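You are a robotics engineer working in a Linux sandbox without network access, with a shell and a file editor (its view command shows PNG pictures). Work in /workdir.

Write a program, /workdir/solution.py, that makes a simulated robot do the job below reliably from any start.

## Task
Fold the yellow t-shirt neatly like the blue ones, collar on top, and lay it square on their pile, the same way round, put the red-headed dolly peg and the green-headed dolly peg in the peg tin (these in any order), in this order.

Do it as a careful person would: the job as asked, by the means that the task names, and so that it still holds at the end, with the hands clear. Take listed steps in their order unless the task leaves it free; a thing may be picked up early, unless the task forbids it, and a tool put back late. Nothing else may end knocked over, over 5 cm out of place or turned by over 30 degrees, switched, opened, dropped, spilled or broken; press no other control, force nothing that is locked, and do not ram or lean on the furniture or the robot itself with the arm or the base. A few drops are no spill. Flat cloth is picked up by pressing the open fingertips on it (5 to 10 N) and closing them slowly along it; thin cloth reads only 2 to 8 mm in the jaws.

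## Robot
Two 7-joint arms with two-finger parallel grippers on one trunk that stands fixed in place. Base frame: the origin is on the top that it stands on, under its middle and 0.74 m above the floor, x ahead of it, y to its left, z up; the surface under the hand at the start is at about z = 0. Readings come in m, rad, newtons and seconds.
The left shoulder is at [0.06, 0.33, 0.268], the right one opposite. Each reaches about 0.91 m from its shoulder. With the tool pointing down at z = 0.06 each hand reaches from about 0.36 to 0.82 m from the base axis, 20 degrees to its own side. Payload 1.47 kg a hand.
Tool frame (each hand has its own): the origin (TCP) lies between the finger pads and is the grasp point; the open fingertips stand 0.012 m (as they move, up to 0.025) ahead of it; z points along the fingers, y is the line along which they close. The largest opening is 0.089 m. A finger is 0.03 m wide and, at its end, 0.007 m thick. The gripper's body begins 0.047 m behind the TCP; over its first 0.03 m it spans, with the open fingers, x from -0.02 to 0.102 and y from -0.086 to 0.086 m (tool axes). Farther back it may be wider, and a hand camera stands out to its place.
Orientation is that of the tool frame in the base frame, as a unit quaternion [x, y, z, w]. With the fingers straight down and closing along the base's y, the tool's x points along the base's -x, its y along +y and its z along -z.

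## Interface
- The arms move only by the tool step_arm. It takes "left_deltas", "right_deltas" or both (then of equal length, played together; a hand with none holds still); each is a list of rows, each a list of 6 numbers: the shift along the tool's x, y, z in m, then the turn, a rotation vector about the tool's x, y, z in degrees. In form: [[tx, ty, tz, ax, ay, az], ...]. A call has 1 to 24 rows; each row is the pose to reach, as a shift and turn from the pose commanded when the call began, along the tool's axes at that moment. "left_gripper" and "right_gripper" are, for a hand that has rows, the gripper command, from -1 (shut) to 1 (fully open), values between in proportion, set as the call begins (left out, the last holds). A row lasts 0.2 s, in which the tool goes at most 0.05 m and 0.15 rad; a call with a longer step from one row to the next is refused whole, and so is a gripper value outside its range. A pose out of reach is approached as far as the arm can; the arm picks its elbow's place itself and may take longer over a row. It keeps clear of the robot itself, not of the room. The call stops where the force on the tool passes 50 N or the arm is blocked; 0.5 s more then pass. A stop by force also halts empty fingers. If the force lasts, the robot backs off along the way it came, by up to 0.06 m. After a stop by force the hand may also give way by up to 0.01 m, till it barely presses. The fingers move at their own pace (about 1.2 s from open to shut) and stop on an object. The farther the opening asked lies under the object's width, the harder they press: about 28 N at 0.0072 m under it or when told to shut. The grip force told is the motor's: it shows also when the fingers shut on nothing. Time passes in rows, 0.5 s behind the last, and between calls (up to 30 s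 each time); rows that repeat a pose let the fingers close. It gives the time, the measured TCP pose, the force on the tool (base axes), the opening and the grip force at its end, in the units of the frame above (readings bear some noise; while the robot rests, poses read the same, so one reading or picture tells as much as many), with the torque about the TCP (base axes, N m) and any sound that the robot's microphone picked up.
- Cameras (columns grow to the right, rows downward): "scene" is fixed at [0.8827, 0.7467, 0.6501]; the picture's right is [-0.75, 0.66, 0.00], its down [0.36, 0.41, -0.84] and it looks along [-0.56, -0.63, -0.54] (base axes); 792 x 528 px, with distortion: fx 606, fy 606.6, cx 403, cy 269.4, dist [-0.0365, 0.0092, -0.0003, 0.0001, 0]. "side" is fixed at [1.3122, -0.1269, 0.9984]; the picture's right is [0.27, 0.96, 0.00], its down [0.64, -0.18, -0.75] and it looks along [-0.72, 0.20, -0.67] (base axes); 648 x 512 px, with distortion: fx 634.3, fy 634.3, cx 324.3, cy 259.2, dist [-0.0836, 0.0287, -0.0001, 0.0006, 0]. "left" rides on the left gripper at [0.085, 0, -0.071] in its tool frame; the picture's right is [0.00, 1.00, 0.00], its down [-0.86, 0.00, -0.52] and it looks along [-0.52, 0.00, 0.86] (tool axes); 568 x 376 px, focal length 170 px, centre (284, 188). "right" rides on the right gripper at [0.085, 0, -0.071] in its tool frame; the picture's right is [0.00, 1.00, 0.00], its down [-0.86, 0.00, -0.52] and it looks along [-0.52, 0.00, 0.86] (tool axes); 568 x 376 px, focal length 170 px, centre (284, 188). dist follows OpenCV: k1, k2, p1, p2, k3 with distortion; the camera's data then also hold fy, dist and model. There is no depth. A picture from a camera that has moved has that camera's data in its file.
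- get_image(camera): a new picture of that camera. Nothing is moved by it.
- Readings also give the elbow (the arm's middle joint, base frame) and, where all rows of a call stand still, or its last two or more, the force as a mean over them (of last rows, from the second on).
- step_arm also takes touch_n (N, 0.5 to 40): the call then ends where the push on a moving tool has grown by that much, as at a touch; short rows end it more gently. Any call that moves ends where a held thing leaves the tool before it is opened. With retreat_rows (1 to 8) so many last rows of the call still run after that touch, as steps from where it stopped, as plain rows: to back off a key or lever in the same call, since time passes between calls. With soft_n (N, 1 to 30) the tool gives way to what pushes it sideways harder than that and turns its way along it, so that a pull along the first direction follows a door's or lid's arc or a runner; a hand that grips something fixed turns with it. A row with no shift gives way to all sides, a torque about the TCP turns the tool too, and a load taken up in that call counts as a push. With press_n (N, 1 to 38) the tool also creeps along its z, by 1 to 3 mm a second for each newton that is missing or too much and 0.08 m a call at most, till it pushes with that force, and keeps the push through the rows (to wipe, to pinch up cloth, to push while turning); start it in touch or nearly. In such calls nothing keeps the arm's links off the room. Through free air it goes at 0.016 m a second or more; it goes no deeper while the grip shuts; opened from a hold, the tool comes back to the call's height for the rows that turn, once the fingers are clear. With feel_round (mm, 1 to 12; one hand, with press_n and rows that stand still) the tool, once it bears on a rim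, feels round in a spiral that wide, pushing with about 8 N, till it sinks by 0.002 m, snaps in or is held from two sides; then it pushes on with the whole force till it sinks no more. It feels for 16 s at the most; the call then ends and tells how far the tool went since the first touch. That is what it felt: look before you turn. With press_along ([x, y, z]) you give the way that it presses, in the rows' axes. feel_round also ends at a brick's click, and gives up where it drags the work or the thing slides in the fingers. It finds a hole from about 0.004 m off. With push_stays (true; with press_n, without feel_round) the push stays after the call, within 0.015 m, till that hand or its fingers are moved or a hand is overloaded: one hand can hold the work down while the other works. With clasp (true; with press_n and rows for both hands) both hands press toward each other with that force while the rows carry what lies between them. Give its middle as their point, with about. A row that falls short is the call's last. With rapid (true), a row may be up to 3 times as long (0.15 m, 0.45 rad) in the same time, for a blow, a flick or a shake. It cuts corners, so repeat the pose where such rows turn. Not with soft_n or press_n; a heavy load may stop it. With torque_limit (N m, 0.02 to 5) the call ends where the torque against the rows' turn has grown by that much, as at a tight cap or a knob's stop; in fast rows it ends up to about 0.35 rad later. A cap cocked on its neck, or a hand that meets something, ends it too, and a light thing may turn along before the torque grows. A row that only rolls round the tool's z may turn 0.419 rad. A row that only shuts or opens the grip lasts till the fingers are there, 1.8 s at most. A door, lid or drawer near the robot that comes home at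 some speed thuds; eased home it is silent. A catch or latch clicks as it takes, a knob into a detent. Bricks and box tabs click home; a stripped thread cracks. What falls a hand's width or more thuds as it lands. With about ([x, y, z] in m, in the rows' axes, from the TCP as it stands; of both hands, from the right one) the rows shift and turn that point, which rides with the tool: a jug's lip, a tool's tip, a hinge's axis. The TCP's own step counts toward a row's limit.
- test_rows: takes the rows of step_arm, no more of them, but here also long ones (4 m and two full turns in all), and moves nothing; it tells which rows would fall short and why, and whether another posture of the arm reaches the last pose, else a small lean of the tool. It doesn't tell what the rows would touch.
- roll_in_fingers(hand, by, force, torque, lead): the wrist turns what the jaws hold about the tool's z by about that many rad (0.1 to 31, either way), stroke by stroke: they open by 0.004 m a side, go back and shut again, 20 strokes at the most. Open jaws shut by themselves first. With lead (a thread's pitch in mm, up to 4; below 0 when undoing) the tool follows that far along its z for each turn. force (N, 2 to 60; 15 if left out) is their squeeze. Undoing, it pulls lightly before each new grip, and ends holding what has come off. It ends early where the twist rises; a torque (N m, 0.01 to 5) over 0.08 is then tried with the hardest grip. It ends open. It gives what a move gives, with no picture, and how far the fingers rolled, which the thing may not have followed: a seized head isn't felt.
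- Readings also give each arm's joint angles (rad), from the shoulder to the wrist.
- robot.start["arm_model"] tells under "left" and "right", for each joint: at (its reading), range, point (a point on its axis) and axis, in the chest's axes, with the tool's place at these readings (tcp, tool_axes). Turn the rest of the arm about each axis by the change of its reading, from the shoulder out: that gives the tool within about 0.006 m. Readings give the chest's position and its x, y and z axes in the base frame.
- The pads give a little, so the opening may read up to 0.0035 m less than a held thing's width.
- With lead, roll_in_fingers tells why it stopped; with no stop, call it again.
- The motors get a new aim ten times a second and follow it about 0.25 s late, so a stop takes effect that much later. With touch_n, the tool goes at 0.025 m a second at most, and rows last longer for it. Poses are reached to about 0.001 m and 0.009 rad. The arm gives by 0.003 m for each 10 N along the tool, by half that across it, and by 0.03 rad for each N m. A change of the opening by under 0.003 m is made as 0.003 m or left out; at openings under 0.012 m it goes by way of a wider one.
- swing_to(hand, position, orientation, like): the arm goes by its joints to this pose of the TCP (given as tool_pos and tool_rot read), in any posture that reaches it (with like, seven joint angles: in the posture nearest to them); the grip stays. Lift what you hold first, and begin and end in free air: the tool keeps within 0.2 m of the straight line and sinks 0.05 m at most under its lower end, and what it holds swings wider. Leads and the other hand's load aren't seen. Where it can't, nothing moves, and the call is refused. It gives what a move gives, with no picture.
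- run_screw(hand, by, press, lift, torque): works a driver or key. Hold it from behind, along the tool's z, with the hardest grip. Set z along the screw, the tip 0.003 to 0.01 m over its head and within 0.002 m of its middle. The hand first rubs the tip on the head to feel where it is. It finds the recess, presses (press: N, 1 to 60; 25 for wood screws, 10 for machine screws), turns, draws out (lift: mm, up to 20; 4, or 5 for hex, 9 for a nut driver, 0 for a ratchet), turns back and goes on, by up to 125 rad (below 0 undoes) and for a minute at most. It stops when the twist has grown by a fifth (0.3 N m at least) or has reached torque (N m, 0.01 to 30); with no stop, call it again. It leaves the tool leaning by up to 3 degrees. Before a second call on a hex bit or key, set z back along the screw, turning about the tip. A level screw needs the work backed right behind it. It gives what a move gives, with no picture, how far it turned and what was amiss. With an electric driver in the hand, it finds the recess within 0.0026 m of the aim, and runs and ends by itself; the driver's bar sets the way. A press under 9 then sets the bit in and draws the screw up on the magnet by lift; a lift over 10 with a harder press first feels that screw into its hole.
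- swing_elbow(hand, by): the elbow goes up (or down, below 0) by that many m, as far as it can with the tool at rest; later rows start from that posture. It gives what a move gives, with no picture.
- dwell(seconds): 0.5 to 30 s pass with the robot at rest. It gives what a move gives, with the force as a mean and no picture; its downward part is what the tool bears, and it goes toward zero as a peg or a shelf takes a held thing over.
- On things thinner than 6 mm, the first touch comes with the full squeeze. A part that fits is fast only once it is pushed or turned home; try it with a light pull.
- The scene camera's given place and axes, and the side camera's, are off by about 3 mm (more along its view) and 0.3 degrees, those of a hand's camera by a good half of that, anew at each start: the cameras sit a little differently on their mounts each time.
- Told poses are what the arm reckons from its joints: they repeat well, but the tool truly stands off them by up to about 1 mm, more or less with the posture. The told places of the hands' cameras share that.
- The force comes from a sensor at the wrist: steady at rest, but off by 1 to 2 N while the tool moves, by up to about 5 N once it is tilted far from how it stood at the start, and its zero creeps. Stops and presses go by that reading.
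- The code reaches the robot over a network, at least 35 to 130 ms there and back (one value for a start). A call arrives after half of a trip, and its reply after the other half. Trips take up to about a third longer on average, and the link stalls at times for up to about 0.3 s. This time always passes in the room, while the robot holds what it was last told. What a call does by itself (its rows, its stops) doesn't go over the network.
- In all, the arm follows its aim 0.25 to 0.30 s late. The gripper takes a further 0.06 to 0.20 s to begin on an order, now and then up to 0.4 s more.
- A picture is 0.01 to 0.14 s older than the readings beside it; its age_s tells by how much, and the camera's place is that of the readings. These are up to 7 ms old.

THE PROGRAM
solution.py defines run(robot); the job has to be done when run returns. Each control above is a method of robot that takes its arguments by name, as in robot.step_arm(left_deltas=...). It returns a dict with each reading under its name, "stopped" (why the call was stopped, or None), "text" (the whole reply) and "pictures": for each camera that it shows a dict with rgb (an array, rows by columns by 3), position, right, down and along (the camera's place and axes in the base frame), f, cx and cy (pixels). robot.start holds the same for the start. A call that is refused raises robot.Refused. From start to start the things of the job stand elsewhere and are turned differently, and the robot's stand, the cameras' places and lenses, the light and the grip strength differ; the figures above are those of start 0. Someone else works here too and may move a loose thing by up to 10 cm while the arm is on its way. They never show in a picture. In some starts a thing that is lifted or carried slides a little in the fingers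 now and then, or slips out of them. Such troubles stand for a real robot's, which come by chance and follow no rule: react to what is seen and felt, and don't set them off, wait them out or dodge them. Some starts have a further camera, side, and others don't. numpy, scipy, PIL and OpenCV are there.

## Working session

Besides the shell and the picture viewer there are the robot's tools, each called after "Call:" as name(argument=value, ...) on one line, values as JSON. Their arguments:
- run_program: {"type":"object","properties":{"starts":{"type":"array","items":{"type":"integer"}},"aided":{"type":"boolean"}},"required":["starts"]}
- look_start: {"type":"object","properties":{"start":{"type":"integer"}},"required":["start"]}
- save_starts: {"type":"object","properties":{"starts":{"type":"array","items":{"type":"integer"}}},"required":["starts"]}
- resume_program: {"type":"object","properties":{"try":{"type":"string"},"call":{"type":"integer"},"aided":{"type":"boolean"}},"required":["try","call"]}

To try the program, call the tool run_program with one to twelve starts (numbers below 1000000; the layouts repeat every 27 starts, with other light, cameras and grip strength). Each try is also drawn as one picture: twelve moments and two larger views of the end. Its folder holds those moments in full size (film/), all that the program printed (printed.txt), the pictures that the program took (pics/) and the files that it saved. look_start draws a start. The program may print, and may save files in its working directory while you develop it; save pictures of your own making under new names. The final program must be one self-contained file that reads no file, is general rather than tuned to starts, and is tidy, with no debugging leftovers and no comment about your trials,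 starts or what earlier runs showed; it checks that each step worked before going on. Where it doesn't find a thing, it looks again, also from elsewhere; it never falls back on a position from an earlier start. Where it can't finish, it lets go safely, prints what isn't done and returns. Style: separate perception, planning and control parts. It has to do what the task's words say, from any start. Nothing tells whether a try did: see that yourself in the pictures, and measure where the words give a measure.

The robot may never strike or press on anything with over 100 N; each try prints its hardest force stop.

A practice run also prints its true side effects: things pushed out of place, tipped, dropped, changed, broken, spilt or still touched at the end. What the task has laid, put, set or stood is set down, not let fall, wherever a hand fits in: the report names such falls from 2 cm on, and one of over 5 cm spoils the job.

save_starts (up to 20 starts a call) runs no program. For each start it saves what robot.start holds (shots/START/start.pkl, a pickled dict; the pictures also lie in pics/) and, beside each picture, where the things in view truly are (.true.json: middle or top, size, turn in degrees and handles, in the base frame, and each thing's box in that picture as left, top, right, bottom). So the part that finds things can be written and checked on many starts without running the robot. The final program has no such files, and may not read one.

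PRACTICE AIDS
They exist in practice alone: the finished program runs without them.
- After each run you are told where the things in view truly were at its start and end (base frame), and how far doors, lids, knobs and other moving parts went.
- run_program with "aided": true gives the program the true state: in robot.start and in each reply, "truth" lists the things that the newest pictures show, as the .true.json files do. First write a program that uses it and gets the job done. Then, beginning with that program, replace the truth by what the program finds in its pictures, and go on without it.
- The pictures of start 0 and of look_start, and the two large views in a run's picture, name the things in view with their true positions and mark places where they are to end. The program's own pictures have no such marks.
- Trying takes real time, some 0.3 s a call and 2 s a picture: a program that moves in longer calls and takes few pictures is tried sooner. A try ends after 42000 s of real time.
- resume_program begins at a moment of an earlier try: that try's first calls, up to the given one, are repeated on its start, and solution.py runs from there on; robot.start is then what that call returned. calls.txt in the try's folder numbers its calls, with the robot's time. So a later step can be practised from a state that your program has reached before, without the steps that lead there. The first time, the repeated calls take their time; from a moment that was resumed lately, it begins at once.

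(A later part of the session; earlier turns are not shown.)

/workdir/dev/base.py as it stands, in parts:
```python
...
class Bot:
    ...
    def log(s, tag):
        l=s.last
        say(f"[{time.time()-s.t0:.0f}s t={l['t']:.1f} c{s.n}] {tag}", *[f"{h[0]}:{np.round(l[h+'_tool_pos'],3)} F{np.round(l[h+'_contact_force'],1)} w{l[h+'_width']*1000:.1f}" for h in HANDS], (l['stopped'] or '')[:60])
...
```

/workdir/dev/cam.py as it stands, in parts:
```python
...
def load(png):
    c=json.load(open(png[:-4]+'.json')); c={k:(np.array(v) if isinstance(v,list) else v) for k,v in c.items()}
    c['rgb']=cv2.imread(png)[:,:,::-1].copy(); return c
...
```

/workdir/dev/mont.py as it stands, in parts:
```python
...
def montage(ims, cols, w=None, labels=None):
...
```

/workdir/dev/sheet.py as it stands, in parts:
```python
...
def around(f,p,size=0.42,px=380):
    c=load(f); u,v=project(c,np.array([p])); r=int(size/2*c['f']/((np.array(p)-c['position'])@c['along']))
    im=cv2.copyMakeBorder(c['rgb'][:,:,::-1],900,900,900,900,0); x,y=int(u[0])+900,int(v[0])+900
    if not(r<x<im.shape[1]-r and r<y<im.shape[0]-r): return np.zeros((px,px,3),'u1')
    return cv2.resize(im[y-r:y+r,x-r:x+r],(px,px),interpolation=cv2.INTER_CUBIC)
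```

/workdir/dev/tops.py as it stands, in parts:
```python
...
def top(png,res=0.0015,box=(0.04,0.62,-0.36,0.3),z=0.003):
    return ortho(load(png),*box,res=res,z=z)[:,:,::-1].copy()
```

```bash
cd /workdir; cat dev/mont.py dev/cam.py dev/tops.py dev/sheet.py dev/truth.py; ls runs/011_start27 runs/011_start27/pics; python -c "
import json;T=json.load(open('runs/011_start27/T.json'))
for k,v in T.items(): print(k,v)"; cat runs/011_start27/pics/004_right.json
```

```text
import cv2, numpy as np, sys
def montage(ims, cols, w=None, labels=None):
    out=[]
    for i,im in enumerate(ims):
        if isinstance(im,str): im=cv2.imread(im)
        if im is None: im=np.zeros((100,150,3),np.uint8)
        if im.ndim==2: im=cv2.cvtColor(im,cv2.COLOR_GRAY2BGR)
        if w: im=cv2.resize(im,(w,int(im.shape[0]*w/im.shape[1])),interpolation=cv2.INTER_AREA if w<im.shape[1] else cv2.INTER_CUBIC)
        im=im.copy()
        if labels:
            cv2.putText(im,str(labels[i]),(3,16),0,0.5,(0,0,0),3);cv2.putText(im,str(labels[i]),(3,16),0,0.5,(255,255,255),1)
        out.append(im)
    H=max(o.shape[0] for o in out);W=max(o.shape[1] for o in out)
    rows=(len(out)+cols-1)//cols
    M=np.zeros((H*rows,W*cols,3),np.uint8)
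    for i,o in enumerate(out):
        M[(i//cols)*H:(i//cols)*H+o.shape[0],(i%cols)*W:(i%cols)*W+o.shape[1]]=o
    return M
if __name__=='__main__':
    cv2.imwrite(sys.argv[1],montage(sys.argv[4:],int(sys.argv[2]),int(sys.argv[3]) or None,[s.split('/')[-1] for s in sys.argv[4:]]))
import numpy as np, cv2, json, pickle
def load(png):
    c=json.load(open(png[:-4]+'.json')); c={k:(np.array(v) if isinstance(v,list) else v) for k,v in c.items()}
    c['rgb']=cv2.imread(png)[:,:,::-1].copy(); return c
def project(c,P):
    d=P-c['position']; z=d@c['along']; zz=np.maximum(z,1e-6); x=d@c['right']/zz; y=d@c['down']/zz
    r2=x*x+y*y
    if 'dist' in c:
        k1,k2,p1,p2,k3=c['dist']; f=1+k1*r2+k2*r2*r2+k3*r2**3
        x,y=x*f+2*p1*x*y+p2*(r2+2*x*x), y*f+p1*(r2+2*y*y)+2*p2*x*y
    u=c['f']*x+c['cx']; v=c.get('fy',c['f'])*y+c['cy']
    bad=(z<0.01)|(r2>(1.5 if 'dist' in c else 9))
    return np.where(bad,-1e4,u),np.where(bad,-1e4,v)
def ortho(c,x0=-0.1,x1=0.8,y0=-0.7,y1=0.75,res=0.002,z=0.):
    X,Y=np.meshgrid(np.arange(x0,x1,res),np.arange(y0,y1,res),indexing='ij')
    u,v=project(c,np.stack([X,Y,np.full_like(X,z)],-1))
    return cv2.remap(c['rgb'],u.astype('f4'),v.astype('f4'),cv2.INTER_LINEAR)
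import sys,glob; sys.path.insert(0,'/workdir/dev')
from mont import *; from cam import *
def top(png,res=0.0015,box=(0.04,0.62,-0.36,0.3),z=0.003):
    return ortho(load(png),*box,res=res,z=z)[:,:,::-1].copy()
import sys,glob; sys.path.insert(0,'/workdir/dev')
from tops import *
def around(f,p,size=0.42,px=380):
    c=load(f); u,v=project(c,np.array([p])); r=int(size/2*c['f']/((np.array(p)-c['position'])@c['along']))
    im=cv2.copyMakeBorder(c['rgb'][:,:,::-1],900,900,900,900,0); x,y=int(u[0])+900,int(v[0])+900
    if not(r<x<im.shape[1]-r and r<y<im.shape[0]-r): return np.zeros((px,px,3),'u1')
    return cv2.resize(im[y-r:y+r,x-r:x+r],(px,px),interpolation=cv2.INTER_CUBIC)
import json,glob,numpy as np
def truth(n):
    T={}
    for f in glob.glob(f'/workdir/shots/{n}/pics/*.true.json'):
        for t in json.load(open(f))['things']:
            if 'centre' in t and (t['name'] not in T or t['centre'][2]>T[t['name']]['centre'][2]): T[t['name']]=t
    return T
runs/011_start27:
T.json
calls.txt
film
film.png
log.txt
pics
printed.txt
solution.py

runs/011_start27/pics:
000_left.json
000_left.png
000_right.json
000_right.png
000_scene.json
000_scene.png
000_side.json
000_side.png
004_right.json
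004_right.png
005_left.json
005_left.png
007_right.json
007_right.png
008_left.json
008_left.png
010_left.json
010_left.png
012_left.json
012_left.png
015_left.json
015_left.png
017_left.json
017_left.png
yellow t-shirt {'name': 'yellow t-shirt', 'centre': [0.316, -0.126, 0.032], 'corners': [[0.206, -0.192, 0.009], [0.287, -0.232, 0.002], [0.403, -0.041, 0.003], [0.35, -0.019, 0.004]], 'top_z': 0.111, 'own_corners': [[0.299, -0.049, 0.001], [0.318, -0.119, 0.001], [0.225, -0.19, 0.001], [0.384, -0.06, 0.001]], 'lies_open': 0.21, 'neck': [0.306, -0.213, 0.005]}
red-headed dolly peg {'name': 'red-headed dolly peg', 'centre': [0.562, 0.356, 0.016], 'size': [0.09, 0.016, 0.016], 'yaw': 39.0, 'tilt': 0, 'foot_top_z': [0.008, 0.024]}
green-headed dolly peg {'name': 'green-headed dolly peg', 'centre': [0.612, 0.286, 0.016], 'size': [0.09, 0.016, 0.016], 'yaw': 4.0, 'tilt': 0, 'foot_top_z': [0.008, 0.024]}
peg tin {'name': 'peg tin', 'centre': [0.442, 0.305, 0.031], 'size': [0.125, 0.085, 0.045], 'yaw': 90.0, 'tilt': 0, 'foot_top_z': [0.008, 0.053]}
folded blue t-shirt {'name': 'folded blue t-shirt', 'centre': [0.519, 0.51, 0.039], 'size': [0.189, 0.229, 0.021], 'yaw': 91.0, 'tilt': 0, 'foot_top_z': [0.029, 0.05]}
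peg board {'name': 'peg board', 'centre': [0.52, 0.305, 0.004], 'size': [0.14, 0.26, 0.008], 'yaw': 90.0, 'tilt': 0, 'foot_top_z': [0.0, 0.008]}
linen board {'name': 'linen board', 'centre': [0.52, 0.515, 0.004], 'size': [0.22, 0.26, 0.008], 'yaw': 90.0, 'tilt': 0, 'foot_top_z': [0.0, 0.008]}
{"position": [0.3452, -0.0986, 0.4753], "right": [0.0025, -1.0, 0.005], "down": [-0.9816, -0.0014, 0.1911], "along": [-0.191, -0.0054, -0.9816], "f": 170.3, "cx": 284.0, "cy": 188.0, "age_s": 0.021}
```

```bash
cd /workdir; mkdir -p tmp; python - <<'E'
import sys; sys.path.insert(0,'dev')
from mont import *
r='runs/011_start27/pics/'
cv2.imwrite('tmp/a.png',montage([r+x+'.png' for x in ['004_right','005_left','007_right','008_left','010_left','012_left','015_left','017_left']],3))
E
```

```text
(no output)
```

View /workdir/tmp/a.png

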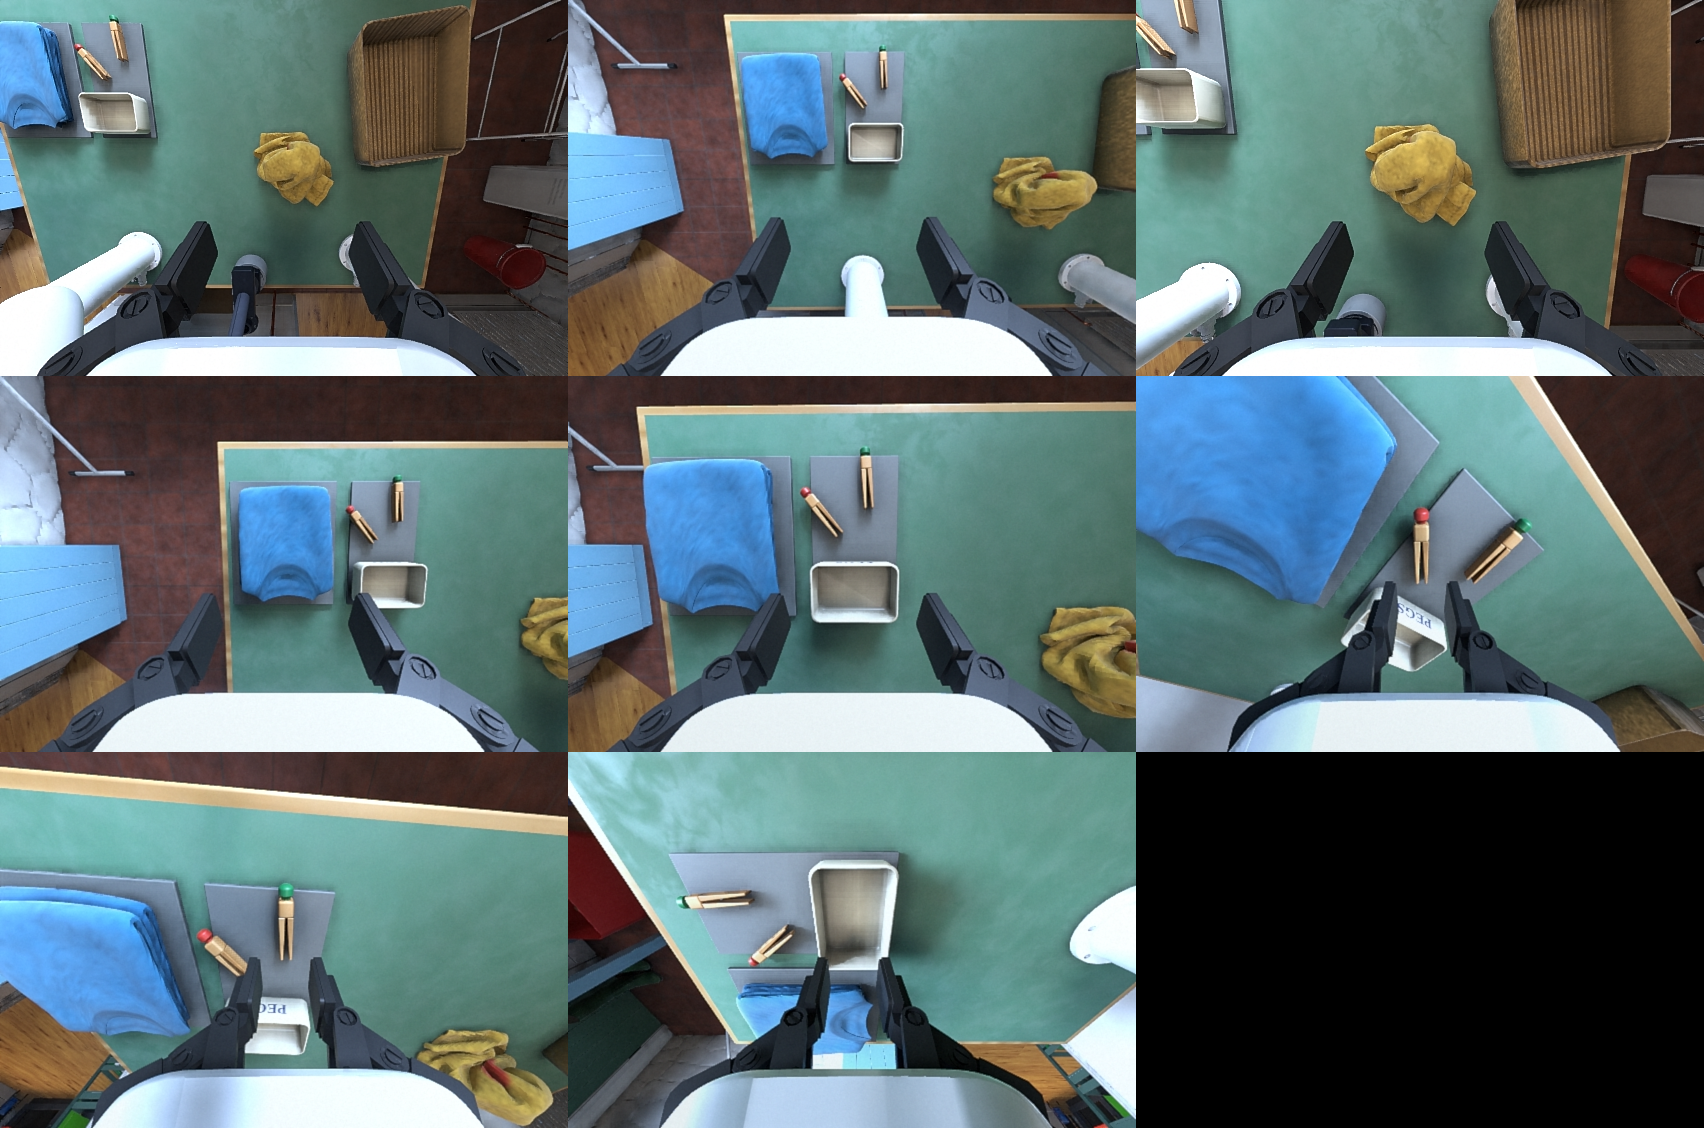

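```bash
cd /workdir; python - <<'E'
import sys; sys.path.insert(0,'dev')
from tops import *
ims=[];lab=[]
for n in range(27,39):
    ims.append(top(f'runs/011_start{n}/pics/005_left.png',res=0.0016,box=(0.12,0.76,0.02,0.72),z=0.02)[::-1,::-1]); lab.append(n)
cv2.imwrite('tmp/a.png',montage(ims,4,labels=lab))
ims=[]
import json
for n in range(27,39):
    c=json.load(open(f'runs/011_start{n}/T.json'))['yellow t-shirt']['centre']
    ims.append(top(f'runs/011_start{n}/pics/007_right.png',res=0.001,box=(c[0]-.18,c[0]+.18,c[1]-.18,c[1]+.18),z=0.01)[::-1,::-1])
cv2.imwrite('tmp/b.png',montage(ims,4,labels=lab))
E
```

```text
(no output)
```

View /workdir/tmp/a.png

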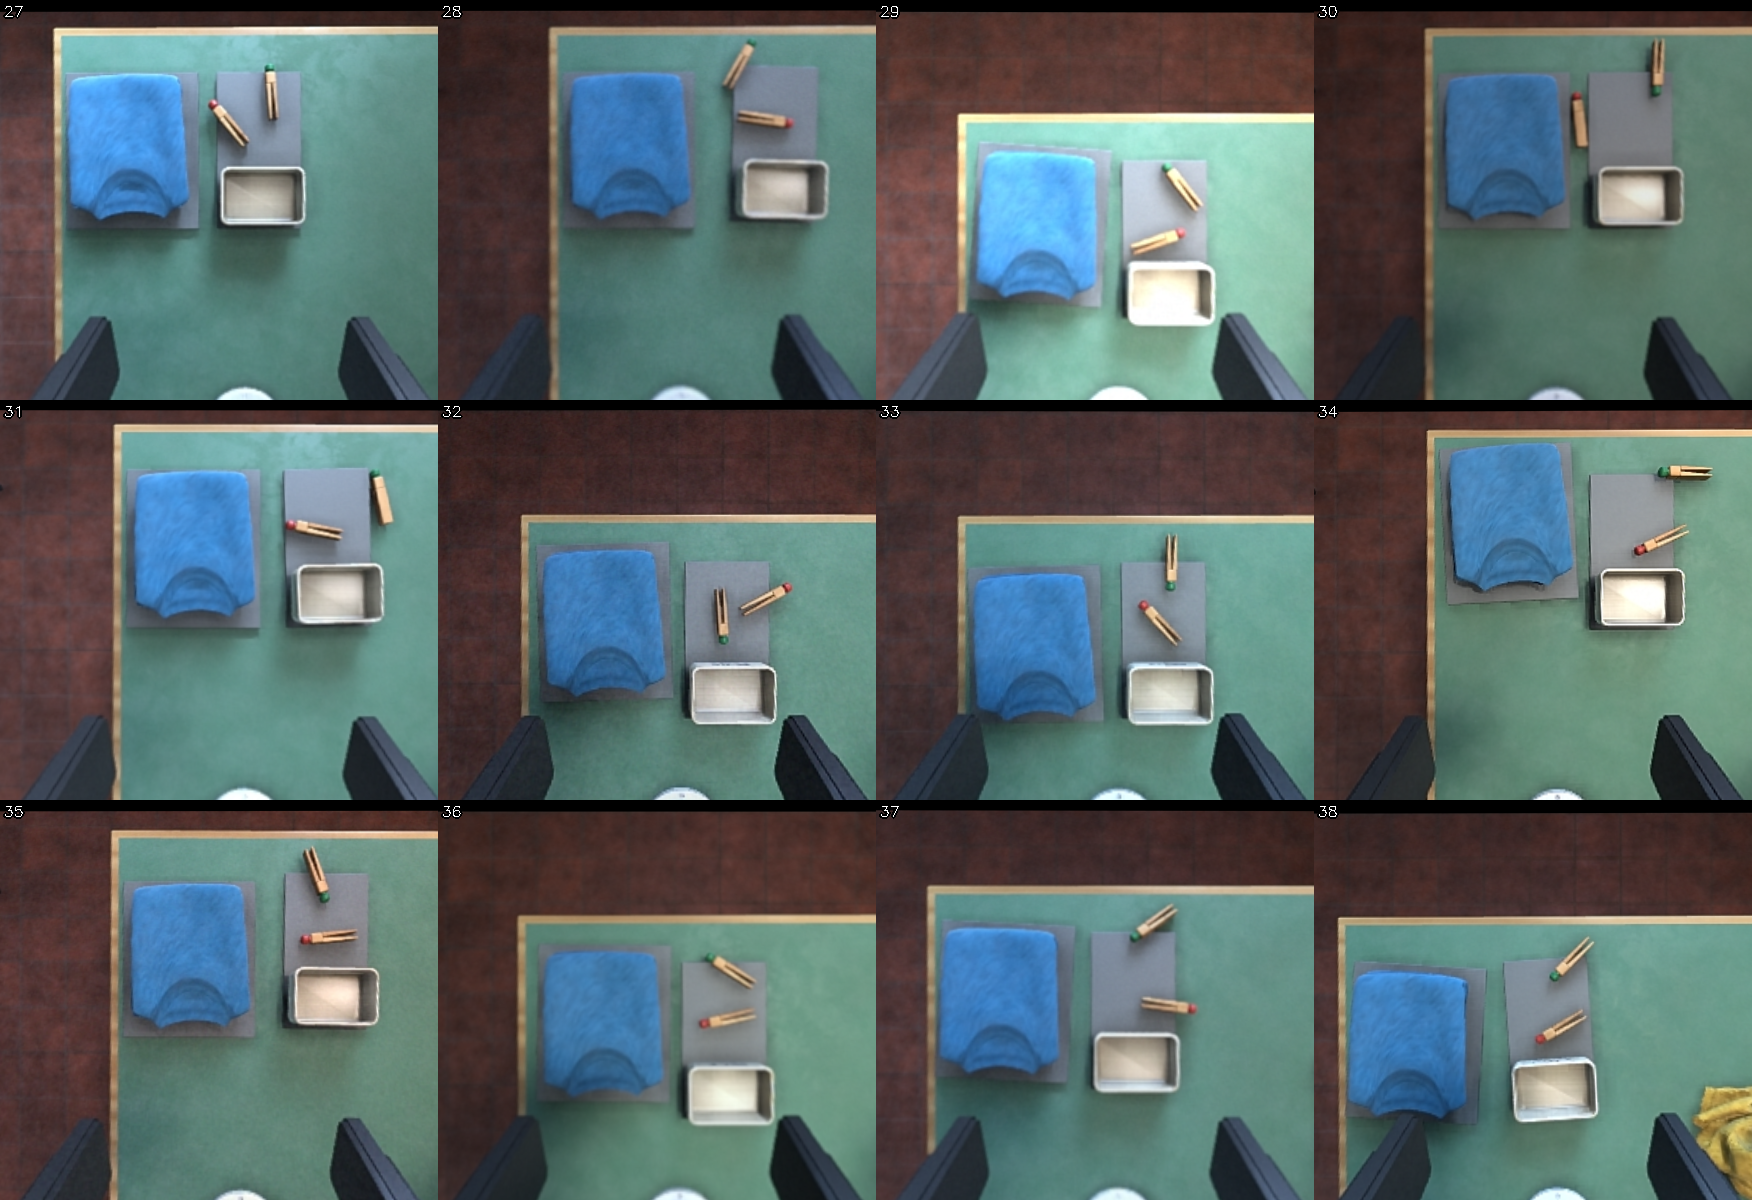

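View /workdir/tmp/b.png

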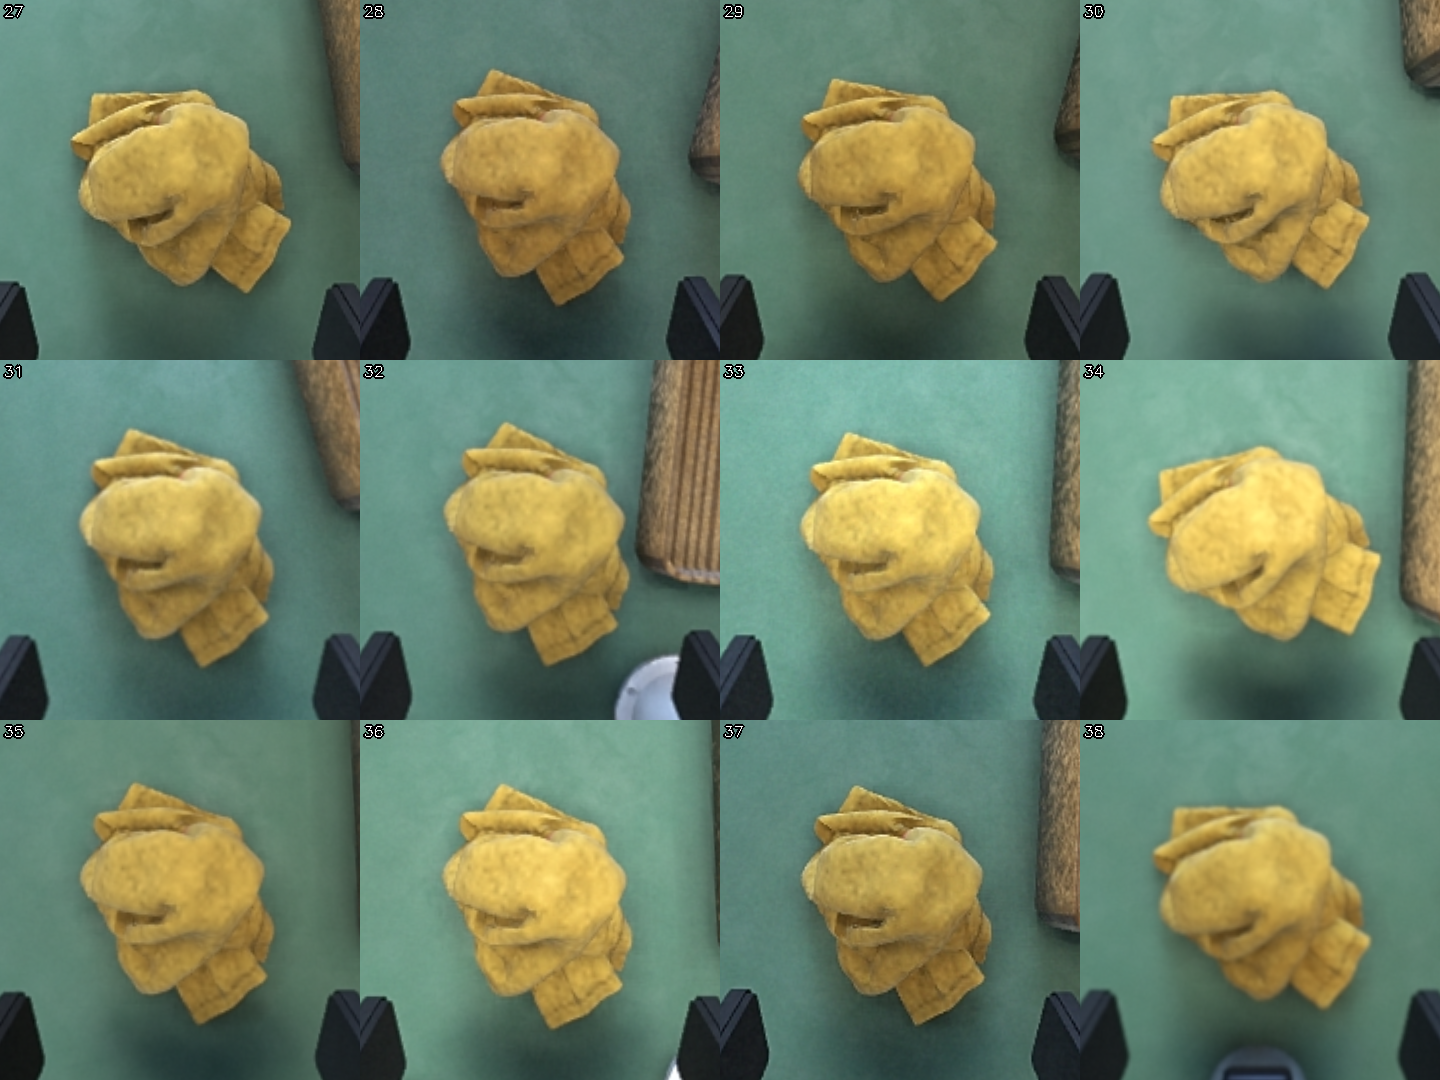

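```bash
cd /workdir; ls runs/010_start26/pics | grep png | tr '\n' ' '; echo; cut -c1-190 runs/010_start26/log.txt | grep -v shot; ls runs/007_start26/pics | grep png | tr '\n' ' '
```

```text
069_scene.png 070_right.png 075_left.png 076_right.png 078_left.png 079_right.png 080_scene.png 081_side.png 085_right.png 086_scene.png 087_side.png 092_left.png 093_right.png 095_scene.png 096_side.png 098_scene.png 099_side.png 101_left.png 102_right.png 103_scene.png 104_side.png 107_right.png 108_scene.png 109_side.png 114_left.png 115_right.png 117_scene.png 118_side.png 120_scene.png 121_side.png 123_left.png 124_right.png 125_scene.png 126_side.png 129_left.png 130_right.png 131_side.png 
[ 0.32437786 -0.05484495] [0.99965732 0.02617695] 0.20362857618140912 0.2075413047599594
[22s t=82.0 c2] approach l:[0.134 0.012 0.034] F[ 0.1 -0.5  0.3] w35.4 r:[ 0.137 -0.133  0.034] F[-0.1 -0.1  0. ] w35.4 
[55s t=83.2 c3] press l:[0.135 0.01  0.03 ] F[0.6 0.9 6.6] w35.7 r:[ 0.139 -0.132  0.029] F[ 1.6 -0.7  8.2] w35.7 
[154s t=86.1 c4] close l:[0.135 0.008 0.03 ] F[ 1.7 -1.   7.3] w2.0 r:[ 0.139 -0.13   0.03 ] F[0.8 0.9 8.7] w3.7 
[272s t=89.8 c7] fold l:[0.489 0.023 0.036] F[-0.1  0.1  2. ] w2.0 r:[ 0.494 -0.126  0.036] F[-0.5 -0.4  4.3] w3.7 
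[371s t=93.3 c12] release l:[0.533 0.024 0.126] F[ 0.4 -0.6  0.1] w29.9 r:[ 0.537 -0.125  0.125] F[0.1 0.4 0. ] w29.6 
[377s t=95.2 c13] look l:[0.35  0.275 0.25 ] F[-0.1 -0.4 -0.2] w88.7 r:[ 0.379 -0.055  0.299] F[-0.6  0.1 -0.2] w88.7 
box [ 0.45076995 -0.05573873] [0.99756405 0.06975647] [0.21223448 0.18760468]
ends [0.10819348973297362, 0.10131419924376568] 0.10418762236060189 len 0.21011131079909182
[405s t=98.1 c17] approach l:[0.534 0.023 0.035] F[ 0.2 -0.5  1.9] w40.5 r:[ 0.543 -0.118  0.036] F[-0.1  0.1  0.8] w40.1 
[437s t=99.3 c18] press l:[0.534 0.022 0.034] F[-0.4  1.   6.3] w40.8 r:[ 0.543 -0.118  0.032] F[-1.1 -1.2  6.6] w40.5 
[510s t=101.2 c19] close l:[0.536 0.022 0.034] F[1.4 0.  5.5] w2.7 r:[ 0.544 -0.116  0.033] F[-0.5  0.4  6.7] w5.4 
[599s t=104.1 c22] lift l:[0.395 0.012 0.287] F[ 0.3 -0.4 -0.2] w2.7 r:[ 0.404 -0.132  0.286] F[-0.2  0.1 -0.7] w5.4 
[709s t=107.5 c25] turn l:[ 0.288 -0.174  0.29 ] F[ 0.1 -0.2 -0.1] w2.4 r:[ 0.432 -0.176  0.289] F[-0.3  0.1 -0.6] w5.4 
[824s t=111.4 c28] lay l:[ 0.289 -0.005  0.04 ] F[ 0.1 -0.5  0.3] w2.4 r:[ 0.432 -0.003  0.041] F[-0.2 -0.1  0.2] w5.4 
[895s t=114.2 c33] release l:[ 0.288 -0.005  0.13 ] F[ 0.2 -0.3  0.2] w40.5 r:[ 0.433 -0.003  0.131] F[0.2 0.3 0. ] w39.4 
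[899s t=115.6 c34] look l:[0.349 0.275 0.25 ] F[ 0.2 -0.1  0. ] w88.7 r:[ 0.32  -0.056  0.3  ] F[0.1 0.4 0.2] w88.4 
box [ 0.3649316 -0.0865753] [-0.08715574  0.9961947 ] [0.20302683 0.19144672]
ends [0.10198148749859261, 0.09618618180294303] 0.10054007142744928 len 0.20325676970949255
[925s t=118.3 c38] approach l:[0.428 0.002 0.035] F[0.  0.  1.8] w39.4 r:[ 0.288 -0.012  0.036] F[-0.4 -0.1  0.8] w39.4 
[960s t=119.5 c39] press l:[0.428 0.002 0.033] F[ 0.1 -0.4  6.1] w40.1 r:[ 0.289 -0.012  0.034] F[-1.5 -0.2  4.4] w39.4 
[1092s t=122.5 c40] close l:[0.428 0.001 0.035] F[-0.5 -0.7  8.2] w7.1 r:[ 0.29  -0.01   0.034] F[0.4 0.9 5.3] w5.1 
[1207s t=125.5 c43] lift l:[ 0.44  -0.127  0.316] F[ 0.5 -0.6  0.1] w6.5 r:[ 0.298 -0.142  0.318] F[ 0.2  0.3 -0.3] w4.8 
[1404s t=131.7 c46] turn l:[0.528 0.532 0.318] F[ 0.3 -0.5  0.1] w6.5 r:[0.527 0.387 0.321] F[-0.8  0.3 -0.2] w4.4 
[1526s t=135.5 c49] lay l:[0.365 0.532 0.092] F[ 1.3 -0.9  2.5] w6.5 r:[0.364 0.389 0.091] F[0.5 0.1 1. ] w4.4 
[1599s t=138.9 c54] release l:[0.365 0.532 0.18 ] F[ 0.2 -0.3  0.2] w39.4 r:[0.364 0.389 0.177] F[-0.2  0.1  0. ] w39.4 
[1605s t=141.5 c55] go l:[0.383 0.461 0.28 ] F[-0.3 -0.3  0.2] w88.7 r:[0.352 0.052 0.253] F[-0.6  0.1 -0.1] w88.7 
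{'name': 'yellow t-shirt', 'centre': [0.446, 0.461, 0.062], 'corners': [[0.341, 0.56, 0.06], [0.337, 0.367, 0.055], [0.535, 0.369, 0.067], [0.537, 0.557, 0.061]], 'top_z': 0.092, 'own_corner
034_scene.png 040_right.png 041_left.png 043_right.png 044_left.png 045_scene.png 048_right.png 049_scene.png 055_left.png 056_right.png 058_left.png 059_right.png 060_scene.png 063_right.png 064_scene.png 070_left.png 071_right.png 073_left.png 074_right.png 075_scene.png 078_right.png 079_scene.png 085_left.png 086_right.png 088_scene.png 089_side.png 090_right.png 093_scene.png 094_side.png 095_right.png 097_scene.png 098_side.png 099_right.png 100_left.png 103_left.png 104_right.png 105_side.png 
```

```bash
cd /workdir; python - <<'E'
import sys; sys.path.insert(0,'dev')
from tops import *
r='runs/010_start26/pics/'
ims=[top('runs/007_start26/pics/048_right.png',res=0.0012,box=(0.05,0.6,-0.33,0.22),z=0.005)[::-1,::-1]]
ims+=[top(r+f,res=0.0012,box=(0.05,0.6,-0.33,0.22),z=0.012)[::-1,::-1] for f in ('070_right.png','085_right.png','107_right.png')]
ims.append(top(r+'129_left.png',res=0.0008,box=(0.23,0.6,0.28,0.65),z=0.06)[::-1,::-1])
from sheet import around
ims.append(around(r+'131_side.png',[0.43,0.46,0.05],0.4,460))
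cv2.imwrite('tmp/a.png',montage(ims,3))
E
```

```text
(no output)
```

View /workdir/tmp/a.png

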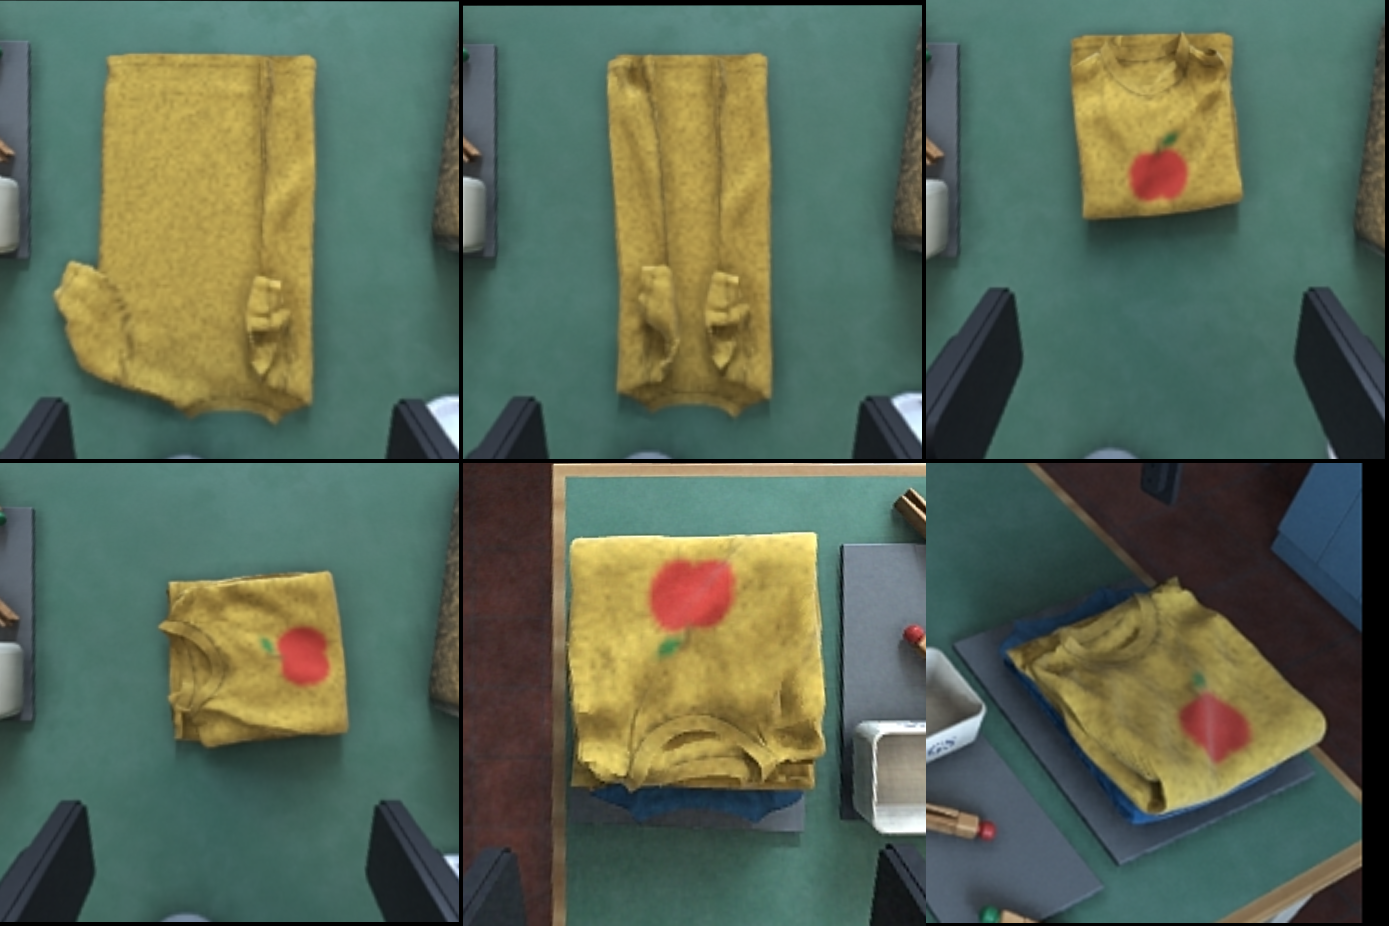

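```bash
cd /workdir; python - <<'E'
import sys,re; sys.path.insert(0,'dev')
from tops import *
ims=[];lab=[]
for n in (0,1,3,7,11,12,16,18,20,23,24,26):
    L=open(f'runs/006_start{n}/log.txt').read()
    for tag in ('S1','S2'):
        m=re.search(r'c(\d+) shot right '+tag,L)
        f=f'runs/006_start{n}/pics/{int(m.group(1)):03d}_right.png'
        ims.append(top(f,res=0.0021,box=(0.03,0.66,-0.36,0.27),z=0.005)[::-1,::-1]); lab.append(f'{n} {tag} {m.group(1)}')
cv2.imwrite('tmp/a.png',montage(ims,6,labels=lab))
E
cut -c1-200 runs/006_start26/log.txt | head -30
```

```text
layout 26 ('a', 'hemy', 0.03, 'r')
[11s t=3.1 c1] go l:[0.408 0.009 0.2  ] F[ 0.  -0.1  0.3] w40.1 r:[ 0.237 -0.177  0.2  ] F[ 0.1 -0.2  0.1] w40.1 
[53s t=5.5 c2] approach l:[ 0.354 -0.051  0.031] F[0.4 0.2 0.4] w40.1 r:[ 0.238 -0.175  0.032] F[-0.1 -0.2  0.7] w40.1 
[131s t=6.7 c3] press l:[ 0.355 -0.052  0.027] F[-0.5  1.4  6.3] w40.5 r:[ 0.238 -0.175  0.028] F[-0.8 -0.8  5. ] w40.5 
[660s t=12.3 c4] close l:[ 0.355 -0.054  0.028] F[-1.3 -0.4  7.2] w4.8 r:[ 0.239 -0.174  0.029] F[1.4 0.6 7. ] w6.8 
[857s t=15.1 c5] lift l:[0.419 0.117 0.356] F[ 0.1 -0.5 -0.5] w4.4 r:[ 0.421 -0.226  0.356] F[-0.3  0.1 -0.3] w6.1 
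[979s t=17.3 c6] stretch l:[0.42  0.146 0.359] F[ 0.2 -2.  -0.2] w4.8 r:[ 0.42  -0.256  0.358] F[ 0.   1.7 -0.1] w6.1 stopped in row 4 (left hand): the force on the tool changed 
   c7 shot scene hang {'own_corners': [[0.411, 0.073, 0.061], [0.428, -0.212, 0.075], [0.41, -0.256, 0.329], [0.418, 0.146, 0.336]], 'neck': [0.441, -0.056, 0.231], 'lies_open': 0.16, 'top_z': 0.354}
[1191s t=21.0 c8] lay l:[0.241 0.122 0.069] F[0.1 0.  0.3] w4.4 r:[ 0.24  -0.233  0.069] F[ 0.  -0.1 -0.3] w6.1 
[1330s t=23.6 c9] release l:[0.242 0.122 0.19 ] F[ 0.3 -0.1  0.5] w39.4 r:[ 0.242 -0.233  0.19 ] F[0.1 0.1 0. ] w40.1 
[1367s t=25.6 c10] look l:[0.35  0.274 0.299] F[0.  0.1 0.2] w88.7 r:[ 0.27  -0.055  0.359] F[-0.2  0.1  0. ] w88.7 
   c11 shot right S1 {'own_corners': [[0.507, 0.082, 0.005], [0.487, -0.235, 0.002], [0.24, -0.255, 0.009], [0.236, 0.139, 0.015]], 'neck': [0.35, -0.062, 0.006], 'lies_open': 0.64, 'top_z': 0.045}
   c12 shot scene S1 {'own_corners': [[0.507, 0.082, 0.005], [0.487, -0.235, 0.002], [0.24, -0.255, 0.009], [0.236, 0.139, 0.015]], 'neck': [0.35, -0.062, 0.006], 'lies_open': 0.64, 'top_z': 0.045}
[1379s t=27.3 c13] go l:[0.489 0.067 0.12 ] F[-0.2 -0.1 -0.3] w29.9 r:[ 0.471 -0.219  0.12 ] F[ 0.1 -0.5  0.1] w29.6 
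[1434s t=29.3 c14] approach l:[0.49  0.069 0.032] F[ 0.1 -0.1  0.3] w29.9 r:[ 0.471 -0.217  0.031] F[-0.2 -0.1 -0.1] w29.6 
[1496s t=30.5 c15] press l:[0.491 0.068 0.027] F[-1.5  0.3  6.2] w30.3 r:[ 0.472 -0.216  0.027] F[-1.9  0.   7.8] w29.9 
[1817s t=36.1 c16] close l:[0.492 0.066 0.027] F[-0.1 -1.4  6.6] w4.1 r:[ 0.473 -0.215  0.027] F[-0.7  0.6  7.8] w3.1 
   c17 shot left held {'own_corners': [[0.509, 0.066, 0.001], [0.487, -0.225, 0.001], [0.24, -0.255, 0.009], [0.237, 0.139, 0.015]], 'neck': [0.352, -0.063, 0.006], 'lies_open': 0.62, 'top_z': 0.045}
   c18 shot right held {'own_corners': [[0.509, 0.066, 0.001], [0.487, -0.225, 0.001], [0.24, -0.255, 0.009], [0.237, 0.139, 0.015]], 'neck': [0.352, -0.063, 0.006], 'lies_open': 0.62, 'top_z': 0.045}
[1966s t=39.2 c19] lift l:[0.249 0.088 0.445] F[-0.1 -1.9 -0.5] w4.1 r:[ 0.249 -0.198  0.447] F[ 0.7  2.1 -0.6] w3.1 
[2009s t=40.3 c20] stretch l:[0.249 0.089 0.446] F[ 0.  -2.9 -0.1] w4.1 r:[ 0.25  -0.201  0.447] F[-0.3  2.9 -0.4] w3.1 stopped in row 2 (right hand): the force on the tool changed
   c21 shot scene hang2 {'own_corners': [[0.265, 0.09, 0.42], [0.263, -0.209, 0.415], [0.242, -0.222, 0.115], [0.234, 0.136, 0.127]], 'neck': [0.221, -0.066, 0.048], 'lies_open': 0.2, 'top_z': 0.434}
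[2190s t=44.7 c22] lay l:[0.509 0.086 0.034] F[-0.2 -1.9  0.2] w4.1 r:[ 0.507 -0.199  0.033] F[ 0.   1.8 -0.1] w3.1 
[2231s t=47.9 c23] release l:[0.509 0.086 0.154] F[-0.1 -0.1 -0.1] w29.9 r:[ 0.508 -0.2    0.153] F[0.2 0.1 0. ] w30.3 
[2238s t=49.5 c24] look l:[0.351 0.276 0.301] F[-0.1 -0.2  0. ] w88.7 r:[ 0.268 -0.056  0.36 ] F[0.2 0.1 0.1] w88.7 
   c25 shot right S2 {'own_corners': [[0.524, 0.104, 0.002], [0.525, -0.213, 0.002], [0.22, -0.223, 0.001], [0.221, 0.114, 0.001]], 'neck': [0.103, -0.06, 0.002], 'lies_open': 0.94, 'top_z': 0.03}
   c26 shot scene S2 {'own_corners': [[0.524, 0.104, 0.002], [0.525, -0.213, 0.002], [0.22, -0.223, 0.001], [0.221, 0.114, 0.001]], 'neck': [0.103, -0.06, 0.002], 'lies_open': 0.94, 'top_z': 0.03}Traceback (most recent call last):
  File "<stdin>", line 9, in <module>
  File "/workdir/dev/tops.py", line 4, in top
    return ortho(load(png),*box,res=res,z=z)[:,:,::-1].copy()
                 ~~~~^^^^^
  File "/workdir/dev/cam.py", line 3, in load
    c=json.load(open(png[:-4]+'.json')); c={k:(np.array(v) if isinstance(v,list) else v) for k,v in c.items()}
                ~~~~^^^^^^^^^^^^^^^^^^
FileNotFoundError: [Errno 2] No such file or directory: 'runs/006_start0/pics/011_right.json'
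```

View /workdir/tmp/a.png

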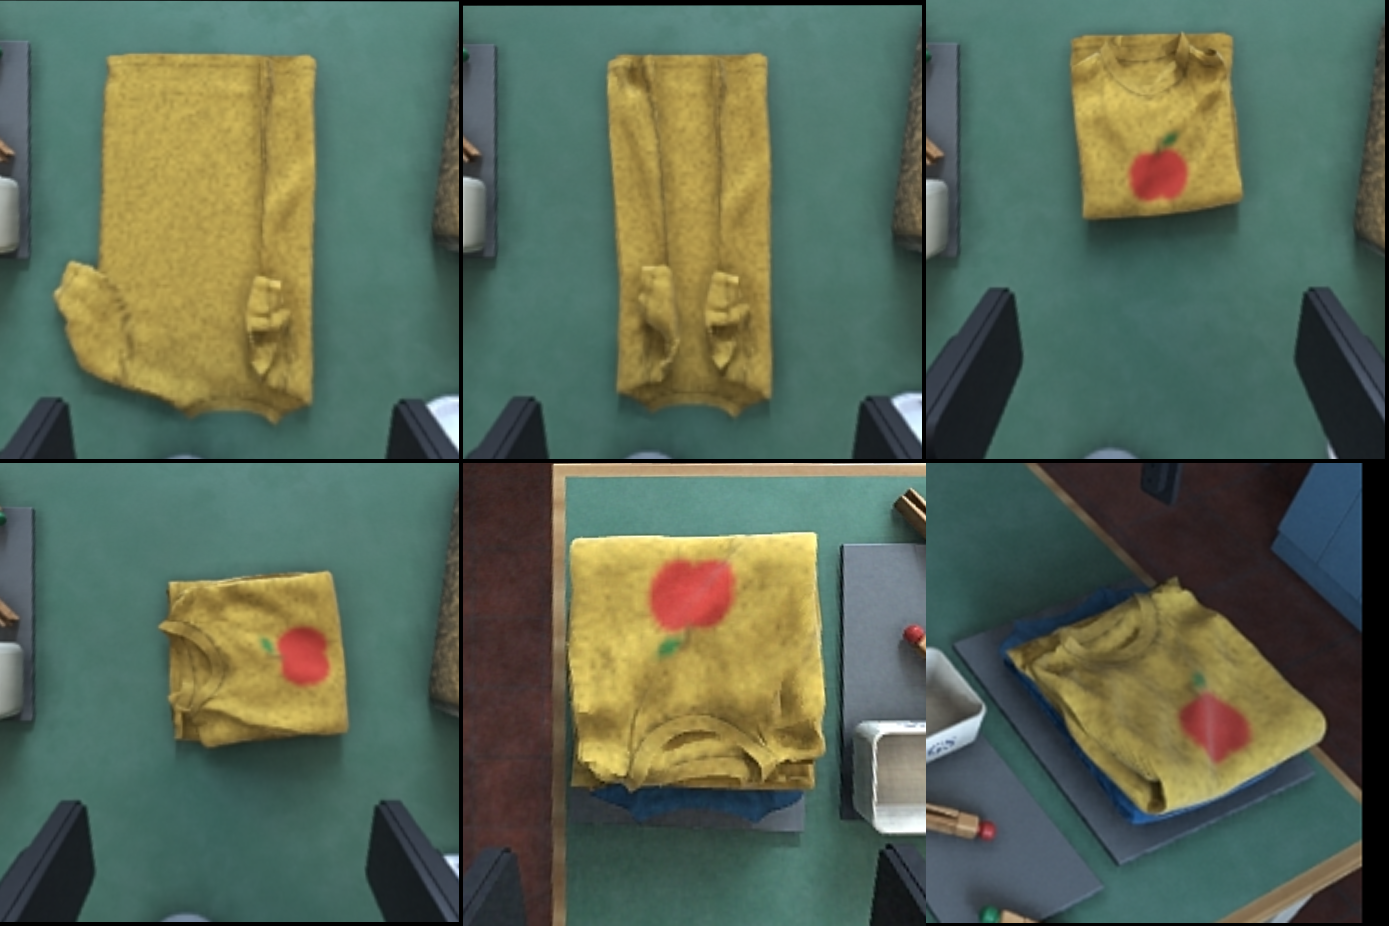

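```bash
cd /workdir; python - <<'E'
import sys,re; sys.path.insert(0,'dev')
from tops import *
ims=[];lab=[]
for n in (0,1,3,7,11,12,16,18,20,23,24,26):
    fs=[f for f in sorted(glob.glob(f'runs/006_start{n}/pics/*right.png')) if load(f)['position'][2]>0.4 and '000_' not in f]
    for tag,f in zip(('S1','S2'),fs):
        ims.append(top(f,res=0.0021,box=(0.03,0.66,-0.36,0.27),z=0.005)[::-1,::-1]); lab.append(f'{n} {tag} {f[-13:-10]}')
cv2.imwrite('tmp/a.png',montage(ims,6,labels=lab))
E
```

```text
(no output)
```

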